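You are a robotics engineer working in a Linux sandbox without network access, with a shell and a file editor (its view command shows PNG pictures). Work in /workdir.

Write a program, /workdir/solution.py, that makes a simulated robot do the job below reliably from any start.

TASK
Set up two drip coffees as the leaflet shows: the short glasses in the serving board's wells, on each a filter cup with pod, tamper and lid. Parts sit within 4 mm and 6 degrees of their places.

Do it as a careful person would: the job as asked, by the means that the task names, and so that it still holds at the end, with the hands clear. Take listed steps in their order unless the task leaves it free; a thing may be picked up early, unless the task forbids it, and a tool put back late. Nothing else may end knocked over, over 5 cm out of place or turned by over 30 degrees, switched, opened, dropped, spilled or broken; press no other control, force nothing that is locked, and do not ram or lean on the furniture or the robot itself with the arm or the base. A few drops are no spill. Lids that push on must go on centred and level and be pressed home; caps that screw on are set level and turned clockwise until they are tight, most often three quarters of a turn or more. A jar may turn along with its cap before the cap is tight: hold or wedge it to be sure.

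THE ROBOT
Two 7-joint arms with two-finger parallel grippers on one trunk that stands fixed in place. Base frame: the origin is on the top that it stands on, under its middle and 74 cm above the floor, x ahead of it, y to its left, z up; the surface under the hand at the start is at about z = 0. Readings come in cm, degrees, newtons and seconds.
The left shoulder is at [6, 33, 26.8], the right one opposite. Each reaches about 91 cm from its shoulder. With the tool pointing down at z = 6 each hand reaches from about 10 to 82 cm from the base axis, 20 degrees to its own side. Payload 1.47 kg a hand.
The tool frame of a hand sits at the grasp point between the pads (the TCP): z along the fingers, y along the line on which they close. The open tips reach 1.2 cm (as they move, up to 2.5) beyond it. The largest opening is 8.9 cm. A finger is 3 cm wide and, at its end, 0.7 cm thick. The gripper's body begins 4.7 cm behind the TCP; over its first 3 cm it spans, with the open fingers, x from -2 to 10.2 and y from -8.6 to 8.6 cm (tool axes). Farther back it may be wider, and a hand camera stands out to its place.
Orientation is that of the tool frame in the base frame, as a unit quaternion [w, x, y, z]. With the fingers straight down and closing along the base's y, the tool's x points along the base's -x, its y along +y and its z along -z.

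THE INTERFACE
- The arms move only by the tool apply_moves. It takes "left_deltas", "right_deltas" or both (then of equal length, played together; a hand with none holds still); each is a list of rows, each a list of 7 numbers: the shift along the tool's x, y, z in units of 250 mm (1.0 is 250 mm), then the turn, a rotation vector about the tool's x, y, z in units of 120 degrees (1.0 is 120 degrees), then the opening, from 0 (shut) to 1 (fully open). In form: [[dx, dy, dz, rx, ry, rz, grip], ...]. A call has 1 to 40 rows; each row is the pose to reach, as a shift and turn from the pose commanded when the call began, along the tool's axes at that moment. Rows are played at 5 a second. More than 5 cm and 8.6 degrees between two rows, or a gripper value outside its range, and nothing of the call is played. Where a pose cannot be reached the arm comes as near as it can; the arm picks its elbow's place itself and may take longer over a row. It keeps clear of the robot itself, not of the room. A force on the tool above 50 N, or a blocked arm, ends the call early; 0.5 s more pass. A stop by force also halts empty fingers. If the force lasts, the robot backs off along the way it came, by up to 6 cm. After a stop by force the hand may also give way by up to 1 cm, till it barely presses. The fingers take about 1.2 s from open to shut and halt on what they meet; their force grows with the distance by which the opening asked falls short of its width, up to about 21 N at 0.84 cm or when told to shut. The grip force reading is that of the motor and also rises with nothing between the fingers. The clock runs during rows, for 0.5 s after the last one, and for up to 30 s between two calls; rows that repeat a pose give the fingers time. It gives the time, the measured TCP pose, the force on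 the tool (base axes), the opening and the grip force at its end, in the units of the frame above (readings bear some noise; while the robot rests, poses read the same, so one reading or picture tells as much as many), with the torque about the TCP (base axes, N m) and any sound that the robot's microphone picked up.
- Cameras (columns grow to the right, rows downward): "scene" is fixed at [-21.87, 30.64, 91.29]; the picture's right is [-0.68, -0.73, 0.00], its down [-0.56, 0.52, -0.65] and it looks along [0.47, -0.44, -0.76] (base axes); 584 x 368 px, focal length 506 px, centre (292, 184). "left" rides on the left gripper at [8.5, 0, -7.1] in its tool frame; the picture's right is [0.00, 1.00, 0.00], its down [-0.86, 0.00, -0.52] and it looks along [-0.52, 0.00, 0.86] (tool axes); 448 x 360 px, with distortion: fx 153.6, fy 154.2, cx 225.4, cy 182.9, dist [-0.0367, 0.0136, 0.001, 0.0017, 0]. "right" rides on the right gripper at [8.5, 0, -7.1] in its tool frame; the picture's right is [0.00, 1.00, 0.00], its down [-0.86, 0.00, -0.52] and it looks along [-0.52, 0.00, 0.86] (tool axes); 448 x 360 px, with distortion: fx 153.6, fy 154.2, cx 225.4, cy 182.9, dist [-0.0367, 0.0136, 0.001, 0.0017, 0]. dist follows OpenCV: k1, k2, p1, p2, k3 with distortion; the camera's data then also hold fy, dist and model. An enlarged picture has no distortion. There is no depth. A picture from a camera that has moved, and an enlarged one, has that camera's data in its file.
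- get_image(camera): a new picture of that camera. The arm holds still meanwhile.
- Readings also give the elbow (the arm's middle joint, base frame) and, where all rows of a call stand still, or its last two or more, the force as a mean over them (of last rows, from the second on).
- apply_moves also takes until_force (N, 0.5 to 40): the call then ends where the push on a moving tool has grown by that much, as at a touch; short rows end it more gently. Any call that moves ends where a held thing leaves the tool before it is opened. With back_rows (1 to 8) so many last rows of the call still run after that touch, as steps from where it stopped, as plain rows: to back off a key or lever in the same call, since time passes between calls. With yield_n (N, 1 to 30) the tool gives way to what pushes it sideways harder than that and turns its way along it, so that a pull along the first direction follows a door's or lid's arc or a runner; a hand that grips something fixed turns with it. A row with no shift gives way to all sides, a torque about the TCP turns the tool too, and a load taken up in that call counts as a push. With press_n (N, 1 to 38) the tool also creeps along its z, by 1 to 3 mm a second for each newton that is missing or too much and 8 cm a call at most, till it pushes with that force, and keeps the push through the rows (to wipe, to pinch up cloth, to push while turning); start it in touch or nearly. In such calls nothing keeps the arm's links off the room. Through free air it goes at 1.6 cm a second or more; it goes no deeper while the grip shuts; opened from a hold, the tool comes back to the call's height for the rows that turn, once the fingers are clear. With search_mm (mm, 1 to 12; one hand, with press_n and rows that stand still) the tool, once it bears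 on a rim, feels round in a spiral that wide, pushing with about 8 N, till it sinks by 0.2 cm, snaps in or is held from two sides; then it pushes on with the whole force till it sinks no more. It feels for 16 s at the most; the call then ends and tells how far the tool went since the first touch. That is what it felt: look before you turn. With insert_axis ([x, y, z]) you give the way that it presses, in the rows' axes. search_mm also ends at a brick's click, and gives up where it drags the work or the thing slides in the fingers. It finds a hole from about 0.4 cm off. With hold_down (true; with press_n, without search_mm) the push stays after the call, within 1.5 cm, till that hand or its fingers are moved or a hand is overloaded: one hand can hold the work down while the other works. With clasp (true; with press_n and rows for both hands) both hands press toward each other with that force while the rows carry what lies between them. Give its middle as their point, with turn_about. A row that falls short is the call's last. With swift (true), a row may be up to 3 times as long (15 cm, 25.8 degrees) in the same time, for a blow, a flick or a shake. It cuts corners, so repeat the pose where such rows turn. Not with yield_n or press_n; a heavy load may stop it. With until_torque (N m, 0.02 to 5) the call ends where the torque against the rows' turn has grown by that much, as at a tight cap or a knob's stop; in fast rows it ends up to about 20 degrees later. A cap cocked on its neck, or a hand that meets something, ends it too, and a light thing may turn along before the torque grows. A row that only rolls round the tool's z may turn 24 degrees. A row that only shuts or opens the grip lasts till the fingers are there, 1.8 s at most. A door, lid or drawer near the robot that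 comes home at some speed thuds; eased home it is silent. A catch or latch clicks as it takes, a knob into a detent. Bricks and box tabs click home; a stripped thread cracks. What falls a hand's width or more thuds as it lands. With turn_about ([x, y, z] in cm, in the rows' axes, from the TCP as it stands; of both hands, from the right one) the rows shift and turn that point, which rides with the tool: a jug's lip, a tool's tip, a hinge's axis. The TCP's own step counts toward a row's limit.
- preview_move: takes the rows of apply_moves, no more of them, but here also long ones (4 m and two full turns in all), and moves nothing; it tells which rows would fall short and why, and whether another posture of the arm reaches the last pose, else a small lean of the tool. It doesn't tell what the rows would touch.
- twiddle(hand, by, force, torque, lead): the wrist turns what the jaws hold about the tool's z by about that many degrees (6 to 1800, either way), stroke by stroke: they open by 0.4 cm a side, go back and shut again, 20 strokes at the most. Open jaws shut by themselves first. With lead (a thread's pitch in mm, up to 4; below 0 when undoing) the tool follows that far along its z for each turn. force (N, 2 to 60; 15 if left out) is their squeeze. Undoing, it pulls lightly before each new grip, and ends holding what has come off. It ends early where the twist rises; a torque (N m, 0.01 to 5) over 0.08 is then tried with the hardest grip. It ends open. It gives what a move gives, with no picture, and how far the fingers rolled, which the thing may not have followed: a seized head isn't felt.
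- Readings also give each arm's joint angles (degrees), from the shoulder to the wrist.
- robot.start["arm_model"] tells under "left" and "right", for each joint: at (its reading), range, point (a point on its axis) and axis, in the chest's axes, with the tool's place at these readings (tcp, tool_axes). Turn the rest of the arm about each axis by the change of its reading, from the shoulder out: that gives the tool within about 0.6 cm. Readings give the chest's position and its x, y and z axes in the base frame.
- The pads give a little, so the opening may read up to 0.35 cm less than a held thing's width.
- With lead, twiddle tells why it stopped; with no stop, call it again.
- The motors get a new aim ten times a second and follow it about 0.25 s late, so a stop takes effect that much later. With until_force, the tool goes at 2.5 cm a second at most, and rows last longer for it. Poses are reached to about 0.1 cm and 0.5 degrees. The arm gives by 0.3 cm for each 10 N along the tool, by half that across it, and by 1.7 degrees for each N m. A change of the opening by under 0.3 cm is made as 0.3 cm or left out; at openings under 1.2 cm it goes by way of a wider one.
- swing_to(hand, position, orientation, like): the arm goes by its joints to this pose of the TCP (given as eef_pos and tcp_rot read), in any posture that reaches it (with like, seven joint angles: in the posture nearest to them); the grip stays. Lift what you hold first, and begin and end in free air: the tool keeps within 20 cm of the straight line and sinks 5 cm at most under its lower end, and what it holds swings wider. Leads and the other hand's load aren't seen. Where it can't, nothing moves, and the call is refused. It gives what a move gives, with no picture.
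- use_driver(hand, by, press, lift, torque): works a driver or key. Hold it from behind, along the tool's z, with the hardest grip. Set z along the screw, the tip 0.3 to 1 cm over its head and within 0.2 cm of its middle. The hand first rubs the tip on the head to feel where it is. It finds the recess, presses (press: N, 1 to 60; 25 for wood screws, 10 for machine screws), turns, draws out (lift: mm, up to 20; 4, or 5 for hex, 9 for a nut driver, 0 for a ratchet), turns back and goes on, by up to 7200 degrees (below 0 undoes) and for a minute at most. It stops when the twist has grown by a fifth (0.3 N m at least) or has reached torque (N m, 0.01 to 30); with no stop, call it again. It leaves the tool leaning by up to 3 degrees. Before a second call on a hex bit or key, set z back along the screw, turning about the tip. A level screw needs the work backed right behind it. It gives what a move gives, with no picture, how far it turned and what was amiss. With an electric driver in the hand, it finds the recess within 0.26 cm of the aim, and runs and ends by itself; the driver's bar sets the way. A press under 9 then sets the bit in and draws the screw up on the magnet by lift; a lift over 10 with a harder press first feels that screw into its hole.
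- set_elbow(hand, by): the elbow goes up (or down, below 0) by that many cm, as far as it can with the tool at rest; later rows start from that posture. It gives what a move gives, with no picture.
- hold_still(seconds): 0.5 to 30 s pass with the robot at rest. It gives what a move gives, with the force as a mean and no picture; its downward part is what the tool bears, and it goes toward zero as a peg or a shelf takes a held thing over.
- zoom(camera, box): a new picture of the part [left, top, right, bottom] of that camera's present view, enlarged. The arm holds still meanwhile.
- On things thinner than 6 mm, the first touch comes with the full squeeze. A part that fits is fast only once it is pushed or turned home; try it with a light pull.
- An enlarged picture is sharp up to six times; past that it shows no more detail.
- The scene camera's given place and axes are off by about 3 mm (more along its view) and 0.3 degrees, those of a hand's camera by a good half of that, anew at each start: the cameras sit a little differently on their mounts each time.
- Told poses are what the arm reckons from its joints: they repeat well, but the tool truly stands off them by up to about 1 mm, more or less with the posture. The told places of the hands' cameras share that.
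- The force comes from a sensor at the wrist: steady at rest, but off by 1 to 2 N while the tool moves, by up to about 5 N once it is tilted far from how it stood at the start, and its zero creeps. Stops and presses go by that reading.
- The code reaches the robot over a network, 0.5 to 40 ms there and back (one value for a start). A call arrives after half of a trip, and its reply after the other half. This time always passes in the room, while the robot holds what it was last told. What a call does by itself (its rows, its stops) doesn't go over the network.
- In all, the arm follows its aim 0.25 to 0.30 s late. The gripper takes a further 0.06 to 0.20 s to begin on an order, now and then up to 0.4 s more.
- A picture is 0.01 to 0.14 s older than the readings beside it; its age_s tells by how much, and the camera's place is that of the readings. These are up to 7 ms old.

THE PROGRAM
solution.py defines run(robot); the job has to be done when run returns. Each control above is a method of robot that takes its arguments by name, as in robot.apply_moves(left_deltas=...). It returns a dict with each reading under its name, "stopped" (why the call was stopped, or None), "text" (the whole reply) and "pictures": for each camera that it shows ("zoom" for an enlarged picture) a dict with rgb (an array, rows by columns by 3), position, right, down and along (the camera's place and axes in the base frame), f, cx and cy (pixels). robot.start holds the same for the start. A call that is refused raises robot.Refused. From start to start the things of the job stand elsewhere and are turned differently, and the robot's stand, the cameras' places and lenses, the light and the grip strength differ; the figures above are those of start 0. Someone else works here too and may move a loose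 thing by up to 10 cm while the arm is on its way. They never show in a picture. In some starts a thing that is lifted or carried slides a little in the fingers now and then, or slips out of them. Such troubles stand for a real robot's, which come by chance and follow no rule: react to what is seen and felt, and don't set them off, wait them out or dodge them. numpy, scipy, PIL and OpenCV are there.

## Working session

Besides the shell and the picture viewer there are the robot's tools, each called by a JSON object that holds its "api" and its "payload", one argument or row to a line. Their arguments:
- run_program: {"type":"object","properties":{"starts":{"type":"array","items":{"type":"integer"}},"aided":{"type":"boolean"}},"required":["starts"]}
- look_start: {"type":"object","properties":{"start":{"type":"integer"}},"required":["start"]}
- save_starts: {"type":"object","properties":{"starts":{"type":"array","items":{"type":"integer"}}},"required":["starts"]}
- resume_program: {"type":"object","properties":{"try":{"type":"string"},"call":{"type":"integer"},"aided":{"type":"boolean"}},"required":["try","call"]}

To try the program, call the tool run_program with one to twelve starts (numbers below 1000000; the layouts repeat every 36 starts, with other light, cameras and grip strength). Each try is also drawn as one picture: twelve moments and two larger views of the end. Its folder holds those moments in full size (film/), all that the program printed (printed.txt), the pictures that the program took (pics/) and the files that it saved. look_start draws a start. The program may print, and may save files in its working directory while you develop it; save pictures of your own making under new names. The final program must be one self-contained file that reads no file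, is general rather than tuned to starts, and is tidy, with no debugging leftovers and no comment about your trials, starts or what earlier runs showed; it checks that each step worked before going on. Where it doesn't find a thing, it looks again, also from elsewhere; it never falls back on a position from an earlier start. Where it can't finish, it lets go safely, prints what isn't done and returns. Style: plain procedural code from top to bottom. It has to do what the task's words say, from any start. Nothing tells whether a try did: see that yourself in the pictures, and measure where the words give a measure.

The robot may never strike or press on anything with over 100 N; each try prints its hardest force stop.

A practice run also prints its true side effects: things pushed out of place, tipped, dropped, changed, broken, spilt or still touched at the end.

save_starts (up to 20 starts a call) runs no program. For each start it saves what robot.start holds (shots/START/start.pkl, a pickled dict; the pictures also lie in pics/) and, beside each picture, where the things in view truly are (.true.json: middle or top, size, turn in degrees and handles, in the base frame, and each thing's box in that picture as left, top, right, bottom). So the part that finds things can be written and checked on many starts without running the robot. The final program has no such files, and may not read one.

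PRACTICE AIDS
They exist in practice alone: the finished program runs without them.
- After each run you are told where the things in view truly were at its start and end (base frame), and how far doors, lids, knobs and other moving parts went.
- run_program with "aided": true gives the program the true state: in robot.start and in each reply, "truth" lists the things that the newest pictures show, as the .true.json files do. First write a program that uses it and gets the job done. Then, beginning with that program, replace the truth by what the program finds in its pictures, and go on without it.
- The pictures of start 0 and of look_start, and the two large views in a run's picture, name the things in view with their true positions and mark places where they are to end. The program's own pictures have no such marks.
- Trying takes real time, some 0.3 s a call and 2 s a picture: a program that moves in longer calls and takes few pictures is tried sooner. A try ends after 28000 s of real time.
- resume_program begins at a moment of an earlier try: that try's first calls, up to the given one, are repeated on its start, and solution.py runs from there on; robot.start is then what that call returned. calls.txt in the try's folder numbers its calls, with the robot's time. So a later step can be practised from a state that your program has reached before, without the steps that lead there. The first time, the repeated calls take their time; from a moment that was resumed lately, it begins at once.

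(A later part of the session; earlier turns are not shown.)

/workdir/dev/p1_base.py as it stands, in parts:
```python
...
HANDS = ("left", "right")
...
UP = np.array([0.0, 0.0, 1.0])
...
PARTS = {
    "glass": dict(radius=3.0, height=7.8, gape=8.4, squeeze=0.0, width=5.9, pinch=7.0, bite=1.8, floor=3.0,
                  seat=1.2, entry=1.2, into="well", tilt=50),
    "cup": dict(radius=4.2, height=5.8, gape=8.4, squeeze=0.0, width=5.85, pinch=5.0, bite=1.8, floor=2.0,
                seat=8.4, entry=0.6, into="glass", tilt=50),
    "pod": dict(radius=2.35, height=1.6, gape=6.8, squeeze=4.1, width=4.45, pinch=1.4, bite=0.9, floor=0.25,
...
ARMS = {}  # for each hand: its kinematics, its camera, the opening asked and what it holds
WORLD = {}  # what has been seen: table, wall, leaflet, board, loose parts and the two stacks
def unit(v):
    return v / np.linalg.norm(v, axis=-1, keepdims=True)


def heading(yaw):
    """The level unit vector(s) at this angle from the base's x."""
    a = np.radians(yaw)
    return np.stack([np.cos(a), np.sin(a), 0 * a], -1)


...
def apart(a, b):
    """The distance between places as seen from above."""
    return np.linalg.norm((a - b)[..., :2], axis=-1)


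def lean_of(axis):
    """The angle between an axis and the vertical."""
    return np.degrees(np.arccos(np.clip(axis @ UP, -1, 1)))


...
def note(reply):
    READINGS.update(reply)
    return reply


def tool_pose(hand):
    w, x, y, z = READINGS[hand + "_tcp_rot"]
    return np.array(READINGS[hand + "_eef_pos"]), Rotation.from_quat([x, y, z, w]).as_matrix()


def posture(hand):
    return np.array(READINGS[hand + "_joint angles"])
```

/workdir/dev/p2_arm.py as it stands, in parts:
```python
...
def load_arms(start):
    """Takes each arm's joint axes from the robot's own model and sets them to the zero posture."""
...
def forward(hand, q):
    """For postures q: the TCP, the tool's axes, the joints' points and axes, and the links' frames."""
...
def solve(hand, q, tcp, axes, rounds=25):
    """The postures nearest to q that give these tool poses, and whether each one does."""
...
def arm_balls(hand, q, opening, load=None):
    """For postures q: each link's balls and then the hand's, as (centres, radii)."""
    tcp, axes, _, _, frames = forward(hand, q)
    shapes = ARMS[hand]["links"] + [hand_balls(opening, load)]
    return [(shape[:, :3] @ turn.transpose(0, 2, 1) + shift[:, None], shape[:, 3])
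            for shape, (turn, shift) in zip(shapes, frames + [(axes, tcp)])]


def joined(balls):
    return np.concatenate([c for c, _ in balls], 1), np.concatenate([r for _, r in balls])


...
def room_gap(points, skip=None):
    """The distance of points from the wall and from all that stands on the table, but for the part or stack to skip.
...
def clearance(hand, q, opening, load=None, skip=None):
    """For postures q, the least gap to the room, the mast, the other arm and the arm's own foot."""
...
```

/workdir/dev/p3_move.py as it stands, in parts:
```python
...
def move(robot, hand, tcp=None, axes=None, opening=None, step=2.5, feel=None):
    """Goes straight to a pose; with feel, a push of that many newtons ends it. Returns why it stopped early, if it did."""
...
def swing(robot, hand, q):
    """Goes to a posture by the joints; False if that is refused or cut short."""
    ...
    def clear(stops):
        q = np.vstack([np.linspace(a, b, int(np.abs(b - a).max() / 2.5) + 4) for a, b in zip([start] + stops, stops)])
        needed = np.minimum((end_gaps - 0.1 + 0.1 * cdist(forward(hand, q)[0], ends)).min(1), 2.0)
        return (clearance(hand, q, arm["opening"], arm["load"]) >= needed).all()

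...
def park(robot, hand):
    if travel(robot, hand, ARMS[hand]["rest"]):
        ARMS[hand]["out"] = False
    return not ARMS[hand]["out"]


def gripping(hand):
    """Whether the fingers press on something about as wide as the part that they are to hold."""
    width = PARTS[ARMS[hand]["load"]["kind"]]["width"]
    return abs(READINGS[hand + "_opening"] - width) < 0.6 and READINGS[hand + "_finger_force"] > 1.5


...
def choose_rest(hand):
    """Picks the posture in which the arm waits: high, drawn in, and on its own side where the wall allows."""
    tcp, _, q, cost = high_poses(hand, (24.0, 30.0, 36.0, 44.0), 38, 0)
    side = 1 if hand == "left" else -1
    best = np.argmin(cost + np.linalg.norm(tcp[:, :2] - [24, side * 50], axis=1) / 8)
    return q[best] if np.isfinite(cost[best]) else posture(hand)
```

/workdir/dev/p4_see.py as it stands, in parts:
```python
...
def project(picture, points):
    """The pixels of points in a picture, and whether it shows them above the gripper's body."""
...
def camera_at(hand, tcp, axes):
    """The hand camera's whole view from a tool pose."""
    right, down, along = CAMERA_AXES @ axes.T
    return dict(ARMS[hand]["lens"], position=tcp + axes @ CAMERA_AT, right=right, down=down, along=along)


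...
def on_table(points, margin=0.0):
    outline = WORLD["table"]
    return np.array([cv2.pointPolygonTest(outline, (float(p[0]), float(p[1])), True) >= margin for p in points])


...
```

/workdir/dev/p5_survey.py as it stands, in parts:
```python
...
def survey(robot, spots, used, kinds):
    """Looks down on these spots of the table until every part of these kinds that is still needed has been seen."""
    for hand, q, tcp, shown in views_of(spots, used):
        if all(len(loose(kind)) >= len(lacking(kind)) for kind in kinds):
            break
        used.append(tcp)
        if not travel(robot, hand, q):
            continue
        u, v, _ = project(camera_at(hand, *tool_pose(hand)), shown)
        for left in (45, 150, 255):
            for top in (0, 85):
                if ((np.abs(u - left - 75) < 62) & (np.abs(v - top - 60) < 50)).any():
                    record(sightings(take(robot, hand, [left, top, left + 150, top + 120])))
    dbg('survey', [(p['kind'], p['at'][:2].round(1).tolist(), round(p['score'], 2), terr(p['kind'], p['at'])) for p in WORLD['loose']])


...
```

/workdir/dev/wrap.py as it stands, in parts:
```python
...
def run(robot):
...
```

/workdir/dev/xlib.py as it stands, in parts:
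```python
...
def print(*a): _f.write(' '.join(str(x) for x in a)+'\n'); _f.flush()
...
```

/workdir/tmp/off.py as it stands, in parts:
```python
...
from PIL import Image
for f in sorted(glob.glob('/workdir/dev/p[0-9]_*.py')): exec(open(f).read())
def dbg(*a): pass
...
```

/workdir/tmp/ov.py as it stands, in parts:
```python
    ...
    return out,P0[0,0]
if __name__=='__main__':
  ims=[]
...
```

```bash
cd /workdir && grep -h 'real time' runs/012_*/dev.log; for s in 8 19 28; do echo == $s; grep -v '^    #' runs/012_start$s/dev.log | grep -v 'room\|survey' | tail -n 16 | cut -c1-250; done; grep -h 'LOST\|RELAY\|REFUSED\|TRUTH' runs/012_*/dev.log | cut -c1-200 | wc -l
```

```text
[ 317.7] real time 399.16 cpu 18.38
[ 340.8] real time 420.39 cpu 22.09
[ 247.1] real time 357.51 cpu 40.68
[ 370.2] real time 456.87 cpu 22.68
[ 281.6] real time 357.56 cpu 42.19
[  67.2] real time 93.02 cpu 20.43
== 8
[  67.2]    grip [ 2.81 -0.21  6.79] tilt 24.00
[  67.2] LOST {'kind': 'glass', 'base': array([ 2.81361886, -0.20762312,  6.79039502]), 'axis': array([-0.40673664,  0.        , -0.91354546])} [79.28 11.4  16.48]
[  67.2]    TRUTH scene [('glass', [79.5, 11.3, 13.0], 0)]
[  67.2]    TRUTH left [('glass', [79.5, 11.3, 13.0], 0)]
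[  67.2] EXC Traceback (most recent call last):
  File "solution.py", line 1117, in run
    try: _run(SPY)
         ~~~~^^^^^
  File "solution.py", line 1050, in run
    deliver(robot, choice[0])
    ~~~~~~~^^^^^^^^^^^^^^^^^^
  File "solution.py", line 1031, in deliver
    raise RuntimeError("a part could not be set in")
RuntimeError: a part could not be set in

[  67.2] real time 93.02 cpu 20.43
== 19
[ 223.9] choose tamper 28.10 right [86.35 -7.88  0.  ] -35 [18. 65. -1. 52. -2. 28.  4.]
[ 230.0]   see tamper pick pic 67 moved [ 0.02 -0.04  0.34] lean 0.12 match 0.69 err [-0.07, -0.25, 0.29]t0
[ 235.5]   see tamper check_grip pic 68 moved [ 0.01 -0.26  0.19] lean 0.48 match 0.55 err [-0.06, -0.3, 0.26]t0
[ 235.5]    grip [-1.2   0.25  3.41] tilt -35.00
[ 239.0] RELAY [40. -4.  0.]
[ 240.3]   see tamper check_grip pic 69 moved [ 0.01 -0.    0.04] lean 0.82 match 0.54 err [0.09, -0.25, 0.34]t0
[ 240.3]    grip [-1.17  0.26  3.38] tilt -35.00
[ 243.4]    lowered, short by 0.33 off [0.05 0.04]
[ 245.9] choose tamper 0.08 left [40. -4.  0.] 0 [ 47.  16.   0. 119.   0.  45.   2.]
[ 247.1] choose tamper 0.25 left [40. -4.  0.] 0 [ 47.  16.   0. 119.  -0.  45. -28.]
[ 247.1] choose tamper 0.28 left [40. -4.  0.] 0 [ 47.  16.  -0. 119.   0.  45.  32.]
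[ 247.1] choose tamper 0.45 left [40. -4.  0.] 0 [ 47.  16.   0. 119.  -0.  45. -58.]
[ 247.1] choose tamper 0.48 left [40. -4.  0.] 0 [ 47.  16.  -0. 119.   0.  45.  62.]
[ 247.1] choose tamper 0.65 left [40. -4.  0.] 0 [ 47.  16.   0. 119.  -0.  45. -88.]
[ 247.1] END []
[ 247.1] real time 357.51 cpu 40.68
== 28
[ 233.0]    grip [-0.07  0.11  3.96] tilt 0.00
[ 237.2]   see cup set_in pic 73 moved [-0.4  -0.01  0.19] lean 1.06 match 0.75 err [0.05, -0.08, 0.09]t1
[ 240.7]   see tamper check_grip pic 74 moved [0.07 0.06 0.02] lean 1.50 match 0.43 err [0.06, -0.12, 0.08]t0
[ 240.7]    grip [0.02 0.1  3.94] tilt 0.00
[ 248.4]    lowered, short by -0.08 off [0.02 0.04]
[ 253.2]   see tamper set_in pic 75 moved [ 0.05  0.05 -0.02] lean 2.63 match 0.65 err [0.11, -0.02, 0.12]t1
[ 253.2] PLACED tamper rel [ 0.05  0.05 -0.02] abs [-0.21 -0.07] lean 2.63
[ 253.2] choose tamper 4.93 left [ 17.04 -21.35   0.  ] -12 [ 78.  18.   0. 120.   5.  30. -16.]
[ 257.5] choose tamper 6.47 left [ 17.04 -21.35   0.  ] -12 [  76.   29.   -2.   99.   13.   59. -128.]
[ 257.5] choose tamper 7.01 left [ 17.04 -21.35   0.  ] 12 [ 78.  18.   0. 120.   5.  30. 164.]
[ 257.5] choose tamper 10.32 left [ 17.04 -21.35   0.  ] -12 [ 80.  18.  -0. 120.  -8.  31.  26.]
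[ 257.5] choose tamper 10.93 left [ 17.04 -21.35   0.  ] -12 [ 78.  18.   0. 120.   5.  30. -16.]
[ 257.5] choose tamper 11.61 left [ 17.04 -21.35   0.  ] 12 [  80.   18.   -0.  120.   -8.   31. -154.]
[ 257.5] choose tamper 12.47 left [ 17.04 -21.35   0.  ] -12 [  76.   29.   -2.   99.   13.   59. -128.]
[ 281.6] END []
[ 281.6] real time 357.56 cpu 42.19
29
```

```bash
cd /workdir && for s in 8 19 28; do echo == $s; grep -c REFUSED runs/012_start$s/dev.log;  grep REFUSED runs/012_start$s/dev.log | head -2 | cut -c1-20,200-400; grep '^    #' runs/012_start$s/dev.log | tail -n 6 | cut -c1-150; done; grep -h 'LOST\|RELAY\|REFUSED' runs/012_*/dev.log | cut -c1-60; grep choose runs/012_start8/dev.log
```

```text
== 8
0
    #51 swing r [21.02, 8.41, 38.06] q[62, -7, 7, 99, 0, 87, 0] F[-0.1, -0.1, 0.1] op7.73 0.0N  
    #52 swing l [79.34, 11.71, 16.52] q[13, 50, 0, 60, 16, 50, 140] F[-0.5, -0.2, 0.0] op8.39 0.1N  
    #54 apply l [79.36, 11.34, 10.73] q[14, 54, 0, 63, 18, 44, 138] F[-0.2, -0.2, 0.6] op8.39 0.1N  
    #56 apply l [79.31, 11.38, 7.19] q[14, 57, 1, 64, 18, 40, 137] F[-0.3, -0.1, 0.6] op8.39 0.0N  
    #57 apply l [79.36, 11.37, 7.35] q[14, 57, 1, 64, 18, 40, 137] F[-0.5, -0.3, 2.8] op5.91 26.6N  
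    #58 apply l [79.28, 11.4, 16.48] q[14, 50, -1, 60, 17, 50, 140] F[-0.9, -0.2, -0.8] op5.91 26.9N  
== 19
0
    #200 apply r [39.2, -4.56, 4.63] q[42, 15, -6, 160, -13, -30, 4] F[-0.6, -0.2, -0.2] op1.37 28.1N  
    #202 apply r [39.05, -4.47, 4.68] q[42, 15, -6, 160, -14, -30, 5] F[-0.1, -0.1, -0.2] op1.37 27.4N  
    #203 apply r [39.17, -4.47, 3.77] q[42, 17, -6, 159, -13, -31, 5] F[0.0, -0.2, 0.1] op1.37 28.2N stopped in row 9 (right hand): the force on the t
    #204 apply r [39.17, -4.47, 3.76] q[42, 17, -6, 159, -13, -31, 5] F[0.0, 0.1, 0.0] op4.0 0.1N  
    #205 apply r [39.14, -4.53, 9.56] q[37, 2, -4, 161, -23, -18, 12] F[0.1, 0.2, -0.1] op4.0 0.0N  
    #206 apply l [24.36, 48.41, 38.04] q[-39, -45, -1, 128, 0, 96, 1] F[0.4, -0.3, -0.4] op4.0 0.1N  
== 28
0
    #204 apply r [29.52, -19.99, 21.91] q[27, -41, 2, 153, 1, 68, -2] F[-0.2, 0.7, -0.4] op2.04 0.0N  
    #205 apply r [22.66, -24.31, 21.61] q[26, -63, 1, 163, 1, 80, -3] F[-0.1, 0.8, -0.1] op2.04 0.2N  
    #207 apply l [24.41, 48.43, 37.99] q[-38, -45, -1, 129, -1, 96, 1] F[-0.1, -0.3, 0.5] op4.0 0.1N  
    #208 swing r [24.41, -48.34, 37.9] q[-38, -45, -1, 129, 0, 96, 1] F[-0.1, 0.7, -0.8] op2.04 0.1N  
    #209 swing l [24.41, 48.43, 37.99] q[-38, -45, -1, 129, -1, 96, 1] F[-0.2, -0.5, 0.4] op4.0 0.1N  
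    #210 swing r [24.38, -48.43, 37.99] q[-38, -45, -1, 129, 0, 96, 1] F[-0.1, 0.7, -0.5] op2.04 0.1N  
[ 249.0] RELAY [32. -4.  0.]
[ 239.0] RELAY [40. -4.  0.]
[ 120.5] REFUSED 105 swing_to {'hand': 'right', 'position': 
[ 121.7] REFUSED 107 swing_to {'hand': 'right', 'position': 
[ 121.7] REFUSED 108 swing_to {'hand': 'right', 'position': 
[ 122.6] REFUSED 110 swing_to {'hand': 'right', 'position': 
[ 122.6] REFUSED 111 swing_to {'hand': 'right', 'position': 
[ 123.5] REFUSED 113 swing_to {'hand': 'right', 'position': 
[ 123.5] REFUSED 115 swing_to {'hand': 'right', 'position': 
[ 123.5] REFUSED 116 swing_to {'hand': 'right', 'position': 
[ 126.2] REFUSED 118 swing_to {'hand': 'right', 'position': 
[ 126.2] REFUSED 119 swing_to {'hand': 'right', 'position': 
[ 126.2] REFUSED 120 swing_to {'hand': 'right', 'position': 
[ 126.2] REFUSED 121 swing_to {'hand': 'right', 'position': 
[ 126.2] REFUSED 122 swing_to {'hand': 'right', 'position': 
[ 129.9] REFUSED 125 swing_to {'hand': 'right', 'position': 
[ 135.5] REFUSED 128 swing_to {'hand': 'right', 'position': 
[ 135.5] REFUSED 129 swing_to {'hand': 'right', 'position': 
[ 135.5] REFUSED 130 swing_to {'hand': 'right', 'position': 
[ 135.5] REFUSED 131 swing_to {'hand': 'right', 'position': 
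[ 135.5] REFUSED 132 swing_to {'hand': 'right', 'position': 
[ 140.0] REFUSED 135 swing_to {'hand': 'right', 'position': 
[ 144.8] REFUSED 138 swing_to {'hand': 'right', 'position': 
[ 170.7] REFUSED 161 swing_to {'hand': 'right', 'position': 
[ 170.7] REFUSED 162 swing_to {'hand': 'right', 'position': 
[ 277.9] RELAY [ 36. -60.   0.]
[  67.2] LOST {'kind': 'glass', 'base': array([ 2.81361886, 
[  26.3] choose glass 1.02 right [37.36 14.22  0.  ] 0 [56. 22.  0. 99. -0. 59. -4.]
[  52.8] choose glass 6.95 left [79.44 11.66  0.  ] 24 [ 13.  50.   1.  61.  15.  50. 140.]
```

```bash
cd /workdir && grep -c REFUSED runs/012_*/dev.log; cat tmp/r1.py | head -40; f=$(grep -l REFUSED runs/012_*/dev.log | head -1); grep -n 'REFUSED\|^    #\|choose' $f | sed -n '/#10[0-4] /,/#140 /p' | sed -E "s/'orientation.*//; s/\{'hand': //; s/([0-9]\.[0-9])[0-9]{5,}/\1/g" | cut -c1-130 | head -60; grep REFUSED $f | sed -E 's/.{225}//' | cut -c1-200 | sort | uniq -c | sort -rn | head -3
```

```text
runs/012_start1/dev.log:0
runs/012_start16/dev.log:0
runs/012_start19/dev.log:0
runs/012_start2/dev.log:23
runs/012_start28/dev.log:0
runs/012_start8/dev.log:0
import pickle,time
exec(open('dev/p1_base.py').read()); exec(open('dev/p2_arm.py').read())
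np.set_printoptions(suppress=True,precision=1,linewidth=200)
allt=pickle.load(open('tmp/allt.pkl','rb'))
KIND={'short glass':'glass','filter cup':'cup','coffee pod':'pod','coffee tamper':'tamper','filter lid':'lid'}
def setup(s):
    st=pickle.load(open(f'shots/{s}/start.pkl','rb')); note(st); load_arms(st)
    WORLD.update(wall=None,loose=[],stacks=[dict(parts=[]),dict(parts=[])])
    for t in allt[s]:
        at=np.array([*t['centre'][:2],0])
        if t['name'] in KIND: WORLD['loose'].append(dict(kind=KIND[t['name']],at=at))
        elif 'board' in t['name']: WORLD['board']=dict(at=at,yaw=t['yaw'])
        else: WORLD['leaflet']=dict(at=at-9.65*heading(t['yaw']+90),yaw=t['yaw']+90)
    for h,az in(('left',25),('right',-25)):
        p=ARMS[h]['point'][0]*[1,1,0]+heading(az)*30+UP*36; R=tool_axes(az+180)
        q,ok=solve(h,plain_posture(h,p,R),p,R); READINGS[h+'_joint angles']=ARMS[h]['rest']=q[0]
77:    #101 apply r [30.05, -58.81, 5.32] q[-48, -2, 1, 153, 0, 29, -2] F[0.0, 0.0, 0.1] op8.41 0.0N  
78:    #102 apply r [30.06, -58.8, 5.33] q[-48, -2, 1, 153, 0, 29, -2] F[-0.2, -0.1, 0.2] op5.83 28.1N  
79:    #103 apply r [30.01, -58.84, 12.58] q[-48, -13, 0, 149, 0, 44, -2] F[0.0, 0.0, -0.7] op5.83 27.4N  
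82:[ 120.5] REFUSED 105 swing_to 'right', 'position': [15.0, -24.7, 17.8], 
83:    #106 swing r [30.01, -58.81, 15.6] q[-47, -17, 0, 147, 0, 50, -2] F[-0.1, 0.1, -0.8] op5.83 27.1N  
84:[ 121.7] REFUSED 107 swing_to 'right', 'position': [15.0, -24.7, 17.8], 
85:[ 121.7] REFUSED 108 swing_to 'right', 'position': [15.0, -24.7, 17.8], 
86:    #109 swing r [30.01, -58.78, 18.65] q[-47, -20, 0, 144, 0, 56, -2] F[0.2, -0.1, -0.7] op5.83 27.6N  
87:[ 122.6] REFUSED 110 swing_to 'right', 'position': [15.0, -24.7, 17.8], 
88:[ 122.6] REFUSED 111 swing_to 'right', 'position': [15.0, -24.7, 17.8], 
89:    #112 swing r [30.04, -58.78, 20.83] q[-47, -21, 0, 141, 0, 60, -2] F[0.0, 0.1, -0.7] op5.83 27.0N  
90:[ 123.5] REFUSED 113 swing_to 'right', 'position': [15.0, -24.7, 17.8], 
93:[ 123.5] REFUSED 115 swing_to 'right', 'position': [16.2, -26.4, 17.8], 
94:[ 123.5] REFUSED 116 swing_to 'right', 'position': [16.2, -26.4, 17.8], 
95:    #117 swing r [16.28, -26.53, 20.81] q[32, -85, 0, 170, 0, 96, -13] F[-0.1, 0.0, -0.4] op5.83 27.8N  
96:[ 126.2] REFUSED 118 swing_to 'right', 'position': [16.2, -26.4, 17.8], 
97:[ 126.2] REFUSED 119 swing_to 'right', 'position': [16.2, -26.4, 17.8], 
98:[ 126.2] REFUSED 120 swing_to 'right', 'position': [16.2, -26.4, 17.8], 
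99:[ 126.2] REFUSED 121 swing_to 'right', 'position': [16.2, -26.4, 17.8], 
100:[ 126.2] REFUSED 122 swing_to 'right', 'position': [16.2, -26.4, 17.8], 
101:    #123 swing r [31.41, -16.97, 20.87] q[31, -33, 1, 150, 1, 63, -13] F[-0.5, 0.0, -0.7] op5.83 27.3N  
102:    #124 swing r [16.32, -26.55, 20.82] q[31, -85, 1, 170, 0, 96, -14] F[-0.3, 0.2, -0.5] op5.83 27.4N  
103:[ 129.9] REFUSED 125 swing_to 'right', 'position': [16.2, -26.4, 17.8], 
104:    #126 swing r [43.19, -9.56, 20.94] q[29, -4, 3, 125, 0, 59, -13] F[-0.3, -0.1, -0.7] op5.83 27.6N  
105:    #127 swing r [16.22, -26.5, 20.82] q[32, -86, 1, 170, 1, 96, -13] F[-0.1, 0.2, -0.3] op5.83 27.2N  
106:[ 135.5] REFUSED 128 swing_to 'right', 'position': [16.2, -26.4, 17.8], 
107:[ 135.5] REFUSED 129 swing_to 'right', 'position': [16.2, -26.4, 17.8], 
108:[ 135.5] REFUSED 130 swing_to 'right', 'position': [16.2, -26.4, 17.8], 
109:[ 135.5] REFUSED 131 swing_to 'right', 'position': [16.2, -26.4, 17.8], 
110:[ 135.5] REFUSED 132 swing_to 'right', 'position': [16.2, -26.4, 17.8], 
111:    #133 swing r [31.28, -16.92, 20.83] q[31, -33, 2, 150, 1, 63, -13] F[-0.4, -0.1, -0.6] op5.83 27.7N  
112:    #134 swing r [16.27, -26.45, 20.84] q[32, -85, 1, 170, 0, 96, -13] F[-0.2, 0.2, -0.6] op5.83 26.9N  
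113:[ 140.0] REFUSED 135 swing_to 'right', 'position': [16.2, -26.4, 17.8], 
114:    #136 swing r [43.16, -9.43, 20.82] q[30, -4, 2, 126, 0, 59, -13] F[-0.3, 0.1, -0.4] op5.83 27.1N  
115:    #137 swing r [16.26, -26.5, 20.84] q[31, -86, 1, 170, 1, 96, -14] F[-0.3, 0.1, -0.7] op5.83 27.5N  
116:[ 144.8] REFUSED 138 swing_to 'right', 'position': [16.2, -26.4, 17.8], 
119:    #140 swing r [14.07, -20.61, 17.75] q[56, -78, 1, 174, 1, 85, 56] F[-0.1, 0.2, -0.8] op5.83 27.7N  
     15  'lik it found no way there; nothing moved
      6 6], ' it found no way there; nothing moved
      2 ': [- it found no way there; nothing moved
```

```bash
cd /workdir && cat > tmp/sim.py <<'EOF'
import glob,pickle,time,sys,os
os.environ['OMP_NUM_THREADS']='1'; os.environ['OPENBLAS_NUM_THREADS']='1'
for f in sorted(glob.glob('/workdir/dev/p[0-9]_*.py')): exec(compile(open(f).read(),f,'exec'))
np.set_printoptions(suppress=True,precision=1,linewidth=200)
allt=pickle.load(open('/workdir/tmp/allt.pkl','rb'))
KIND={'short glass':'glass','filter cup':'cup','coffee pod':'pod','coffee tamper':'tamper','filter lid':'lid'}
LOG=[]
def dbg(*a): LOG.append(' '.join(f'{x:.2f}' if isinstance(x,float) else str(x) for x in a))
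class SPY:
    dump=judge=mark=staticmethod(lambda *a:None)
class Sim:
    class Refused(Exception): pass
    def __init__(s,n):
        s.start=pickle.load(open(f'/workdir/shots/{n%36}/start.pkl','rb')); s.n=n; s.swings=0; s.short=0; s.own=9; s.qs=[]
        s.parts=[dict(kind=KIND[t['name']],at=np.array([*t['centre'][:2],0.])) for t in allt[n%36] if t['name'] in KIND]; s.held={}
        if n>=36:
            r=np.random.default_rng(n)
            for p in r.choice(s.parts,3):
                p['shift']=heading(r.uniform(0,360))*r.uniform(4,10)
    def reply(s,h,q,**k):
        p,R=forward(h,q)[:2]; x,y,z,w=Rotation.from_matrix(R[0]).as_quat()
        if h in s.held: s.held[h][0]['at']=p[0]+R[0]@s.held[h][1]
        s.qs.append((h,q))
        return {h+'_eef_pos':p[0],h+'_tcp_rot':[w,x,y,z],h+'_joint angles':q,'stopped':None,**k}
    def swing_to(s,hand,position,orientation,like): s.swings+=1; return s.reply(hand,np.array(like))
    def apply_moves(s,until_force=None,**k):
        (name,rows),=k.items(); h=name[:-7]; p,R=tool_pose(h); q=posture(h)
        for r in rows[::3]+rows[-1:]:
            goal=p+R@np.array(r[:3])*25
            if until_force and h in s.held and s.held[h][0]['kind']!='pod': goal=goal+UP*0.4*(r is rows[-1])
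            q,ok=solve(h,q,goal,R@Rotation.from_rotvec(np.array(r[3:6])*120,degrees=True).as_matrix()); q=q[0]
            if not ok[0]: s.short+=1
        w=r[6]*8.87; p,R=(x[0] for x in forward(h,q)[:2]); F=0
        if h in s.held and w>PARTS[s.held[h][0]['kind']]['width']:
            part=s.held.pop(h)[0]; part['at'][2]=PARTS[part['kind']]['seat'] if part['at'][2]>.8 else 0
        elif h not in s.held:
            for part in s.parts:
                if w<PARTS[part['kind']]['width'] and np.linalg.norm(part['at']+UP*PARTS[part['kind']]['height']-p)<3.5 and ARMS[h]['load'] and ARMS[h]['load']['kind']==part['kind']: s.held[h]=(part,(part['at']-p)@R)
        if h in s.held: w=PARTS[s.held[h][0]['kind']]['width']; F=20
        return s.reply(h,q,**{h+'_opening':w,h+'_finger_force':F})
def look_around(robot):
    T=allt[robot.n%36]
    for t in T:
        at=np.array([*t['centre'][:2],0])
        if 'board' in t['name']: WORLD['board']=dict(at=at,yaw=t['yaw'])
        elif 'leaflet' in t['name']: WORLD['leaflet']=dict(at=at-9.65*heading(t['yaw']+90),yaw=t['yaw']+90)
    f=f'/workdir/tmp/world/{robot.n%36}.pkl'
    if os.path.exists(f):
        W=pickle.load(open(f,'rb')); WORLD.update(wall=W['wall'],table=W['table'])
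    else:
        L=WORLD['leaflet']; d=heading(L['yaw'])
        WORLD['wall']=dict(at=d*max(L['at']@d+26,*(ARMS[h]['point'][0]@d+11 for h in HANDS)),yaw=L['yaw'])
        pts=[p['at'][:2]+9*heading(a)[:2] for p in robot.parts for a in range(0,360,45)]+[ARMS[h]['point'][0][:2] for h in HANDS]
        WORLD['table']=cv2.convexHull(np.array(pts,np.float32))
    for hand in HANDS:
        tcp=tool_pose(hand)[0]; move(robot,hand,tcp+UP*max(34-tcp[2],0)); q=posture(hand); swing(robot,hand,np.array([*q[:6],-70*np.sign(q[6])])); ARMS[hand]['rest']=posture(hand)
    for hand in HANDS:
        ARMS[hand]['rest']=choose_rest(hand)
        if not park(robot,hand): ARMS[hand].update(rest=posture(hand),out=False); dbg('NOPARK',hand)
def take(robot,hand,box=None): return dict(robot=robot,hand=hand)
def take_of(robot,hand,point,size):
    for p in robot.parts:
        if 'shift' in p and apart(p['at'],point)<2:
            to=p['at']+p.pop('shift'); me=[x for x in WORLD['loose'] if apart(x['at'],p['at'])<1]
            if room_gap(to[None]+UP,me[0] if me else p)[0]>PARTS[p['kind']]['radius']+2 and on_table([to],5)[0] and min(apart(to,ARMS[h]['point'][0]) for h in HANDS)<86 and min(apart(to,x) for x in [np.zeros(3)]+[ARMS[h]['point'][0] for h in HANDS])>11: p['at']=to
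    return dict(robot=robot,hand=hand)
def sightings(pic):
    cam=camera_at(pic['hand'],*tool_pose(pic['hand']))
    return [dict(kind=p['kind'],at=p['at'].copy(),score=1.) for p in pic['robot'].parts if p['at'][2]<.1 and project(cam,p['at'])[2] and lean_of(unit(cam['position']-p['at']))<48]
def inspect(robot,hand,kind,base,axis=UP,*a,**k):
    if kind=='well': return base,UP
    p=min((p for p in robot.parts if p['kind']==kind),key=lambda p:np.linalg.norm(p['at']-base))
    return (p['at'].copy(),axis) if np.linalg.norm(p['at']-base)<1.5 else None
_travel=travel
def travel(robot,hand,goal):
    ok=_travel(robot,hand,goal)
    if not ok: dbg('NOROUTE',hand,posture(hand),goal,'gaps',clearance(hand,[posture(hand),goal],ARMS[hand]['opening'],ARMS[hand]['load']))
    return ok
def one(n,verbose=False):
    LOG.clear(); t=time.time(); r=Sim(n)
    try: run(r)
    except Exception as e:
        import traceback; dbg('EXC',traceback.format_exc()[-300:])
    done=sum(len(s['parts']) for s in WORLD['stacks'])
    costs=[float(l.split()[2]) for l in LOG if l.startswith('choose')]
    print(n,'done',done,'swings',r.swings,'short',r.short,'relays',sum(l.startswith('RELAY') for l in LOG),'noroute',sum(l.startswith('NOROUTE') for l in LOG),'costs',np.round(costs).astype(int).tolist() if np.isfinite(costs).all() else costs,'t%.0f'%(time.time()-t),flush=True)
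    if verbose: print('\n'.join(l[:220] for l in LOG if l.split()[0] in verbose))
    return r
if __name__=='__main__':
    v=sys.argv[2].split(',') if len(sys.argv)>2 else False
    for n in eval(sys.argv[1]): one(n,v)
EOF
mkdir -p tmp/world; sed -i "s/dbg('survey', \[(p\['kind'\], p\['at'\]\[:2\].round(1).tolist(), round(p\['score'\], 2), terr(p\['kind'\], p\['at'\])) for p in WORLD\['loose'\]\])/dbg('survey', [(p['kind'], p['at'][:2].round(1).tolist(), round(p['score'], 2)) for p in WORLD['loose']])/" dev/p5_survey.py
python3 tmp/sim.py '[8,19,28]' NOROUTE,EXC,NOPARK 2>&1 | awk '!s[$0]++' | head -40
```

```text
8 done 10 swings 48 short 0 relays 1 noroute 2 costs [1, 7, 0, 0, 0, 27, 0, 0, 1, 0, 0] t8
NOROUTE left [ 14.6  48.1   0.8  64.9   7.9  44.  -19.6] [ 13.2   2.8  -2.8 136.8  24.7  19.3 -41.3] gaps [2.1 1.5]
NOROUTE left [ 14.6  48.1   0.8  64.9   7.9  44.  -19.6] [ 10.1   6.   -4.5 130.5  33.6  28.6 -66.9] gaps [2.1 1.5]
Not done from this step on: tamper
19 done 7 swings 32 short 0 relays 1 noroute 15 costs [1, 8, 0, 0, 0, 0, 0, 28, 0, 0, 0, 0, 0, 1] t24
NOROUTE right [ 74.3  -9.9 -36.7 172.6   2.6 -19.3 -11.5] [  0.  -44.6   0.  128.5   0.   96.1   0. ] gaps [3.8 5.4]
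NOROUTE left [-40.  -44.6   0.  128.5   0.   96.1   0. ] [ 53.8  16.7   0.  118.2   0.   45.1  -6.2] gaps [13.5  4.6]
NOROUTE left [-40.  -44.6   0.  128.5   0.   96.1   0. ] [ 53.8  16.7  -0.  118.2   0.   45.1  23.8] gaps [13.5  4.6]
NOROUTE left [-40.  -44.6   0.  128.5   0.   96.1   0. ] [ 53.8  16.7   0.  118.2  -0.   45.1 -36.2] gaps [13.5  4.6]
NOROUTE left [-40.  -44.6   0.  128.5   0.   96.1   0. ] [ 53.8  16.7  -0.  118.2   0.   45.1  53.8] gaps [13.5  4.6]
NOROUTE left [-40.  -44.6   0.  128.5   0.   96.1   0. ] [ 53.8  16.7   0.  118.2  -0.   45.1 -66.2] gaps [13.5  4.6]
NOROUTE left [-40.  -44.6   0.  128.5   0.   96.1   0. ] [ 53.8  16.7  -0.  118.2   0.   45.1  83.8] gaps [13.5  4.6]
NOROUTE left [-40.  -44.6   0.  128.5   0.   96.1   0. ] [-40.  -44.6   0.  128.5   0.   96.1   0. ] gaps [13.5 13.5]
28 done 7 swings 33 short 0 relays 0 noroute 8 costs [1, 5, 0, 6, 0, 0, 0, 5, 7, 8, 11, 11, 11, 12] t26
NOROUTE left [ 73.8  53.2  -0.2  49.1  12.3  75.2 -79.3] [ 71.8   8.9   2.2 123.1 -13.5  40.1  53.8] gaps [2.8 1.5]
NOROUTE left [-40.  -44.6  -0.  128.6  -0.   96.    0. ] [ 78.   18.2   0.1 120.2   4.9  30.  -15.9] gaps [13.5  1.3]
NOROUTE left [-40.  -44.6  -0.  128.6  -0.   96.    0. ] [  76.1   27.    -2.1  102.5   15.3   54.8 -115.1] gaps [13.5  1.2]
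NOROUTE left [-40.  -44.6  -0.  128.6  -0.   96.    0. ] [ 78.   18.2   0.1 120.2   4.9  30.  164.1] gaps [13.5  1.6]
NOROUTE left [-40.  -44.6  -0.  128.6  -0.   96.    0. ] [ 79.8  18.4  -0.1 119.7  -7.8  30.8  25.9] gaps [13.5  0.4]
NOROUTE left [-40.  -44.6  -0.  128.6  -0.   96.    0. ] [  76.7   30.9   -1.7   95.2   10.5   62.8 -140.5] gaps [13.5  0.5]
NOROUTE left [-40.  -44.6  -0.  128.6  -0.   96.    0. ] [76.7 30.9 -1.7 95.2 10.5 62.8 39.5] gaps [13.5  0.5]
```

```bash
cd /workdir && cat > tmp/t1.py <<'EOF'
exec(open('/workdir/tmp/sim.py').read().split("if __name__")[0])
import re
r=Sim(2); note(r.start); load_arms(r.start)
def own(hand,q,op):
    balls=arm_balls(hand,q,op,None); out=[]
    for i in range(3):
        (foot,fr),(w,wr)=balls[i],joined(balls[5:])
        out.append((np.linalg.norm(w[:,:,None]-foot[:,None],axis=-1)-wr[:,None]-fr).min())
    return np.array(out)
for p in ([15.0,-24.7,17.8],[16.2,-26.4,17.8],[16.28,-26.53,20.81]):
    R=forward('right',[32,-85,0,170,0,96,-13])[1]
    q,ok=solve('right',[32,-85,0,170,0,96,-13],np.array(p),R); print(p,q,ok,own('right',q,5.8))
print(own('right',[56,-78,1,174,1,85,56],5.8), ARMS['right']['limits'])
G=[]
for f in glob.glob('runs/01*/dev.log'):
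    for m in re.finditer(r'swing (.) \[.*?\] q(\[.*?\]).*op([\d.]+)',open(f).read()):
        h='left' if m[1]=='l' else 'right'; G.append((own(h,eval(m[2]),float(m[3])).min(),eval(m[2])))
print(sorted(G)[:8])
t=time.time(); WORLD.update(wall=None,leaflet=None,board=None,loose=[]); clearance('right',np.tile(q,(200,1)),5); print((time.time()-t)/200)
EOF
python3 tmp/t1.py | sed 's/np.float64//g'
```

```text
[15.0, -24.7, 17.8] [[ 35.2 -86.8   5.4 174.7   5.4  93.1  -9.3]] [ True] [6.  2.8 3.9]
[16.2, -26.4, 17.8] [[ 32.3 -86.8   0.5 174.8   0.5  93.  -12.7]] [ True] [5.4 2.6 4.2]
[16.28, -26.53, 20.81] [[ 32.1 -83.7   0.1 169.2   0.1  95.5 -12.9]] [ True] [6.1 3.2 4.2]
[5.1 3.3 5.5] [[-175. -116. -175.   -3. -175.  -95. -175.]
 [ 175.  118.  175.  181.  175.  178.  175.]]
[((2.838423115449868), [32, -85, 0, 170, 0, 96, -13]), ((2.844934994694941), [32, -85, 1, 170, 0, 96, -13]), ((2.8449837222363525), [31, -85, 1, 170, 0, 96, -14]), ((2.8693296779311526), [32, -86, 1, 170, 1, 96, -13]), ((2.869377312031145), [31, -86, 1, 170, 1, 96, -14]), ((3.2597695204837356), [56, -78, 1, 174, 1, 85, 56]), ((3.3867299551551353), [57, -77, 0, 169, 0, 88, 57]), ((3.3885580840215574), [-32, -73, 0, 165, 0, 88, -122])]
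0.00013985157012939454
```

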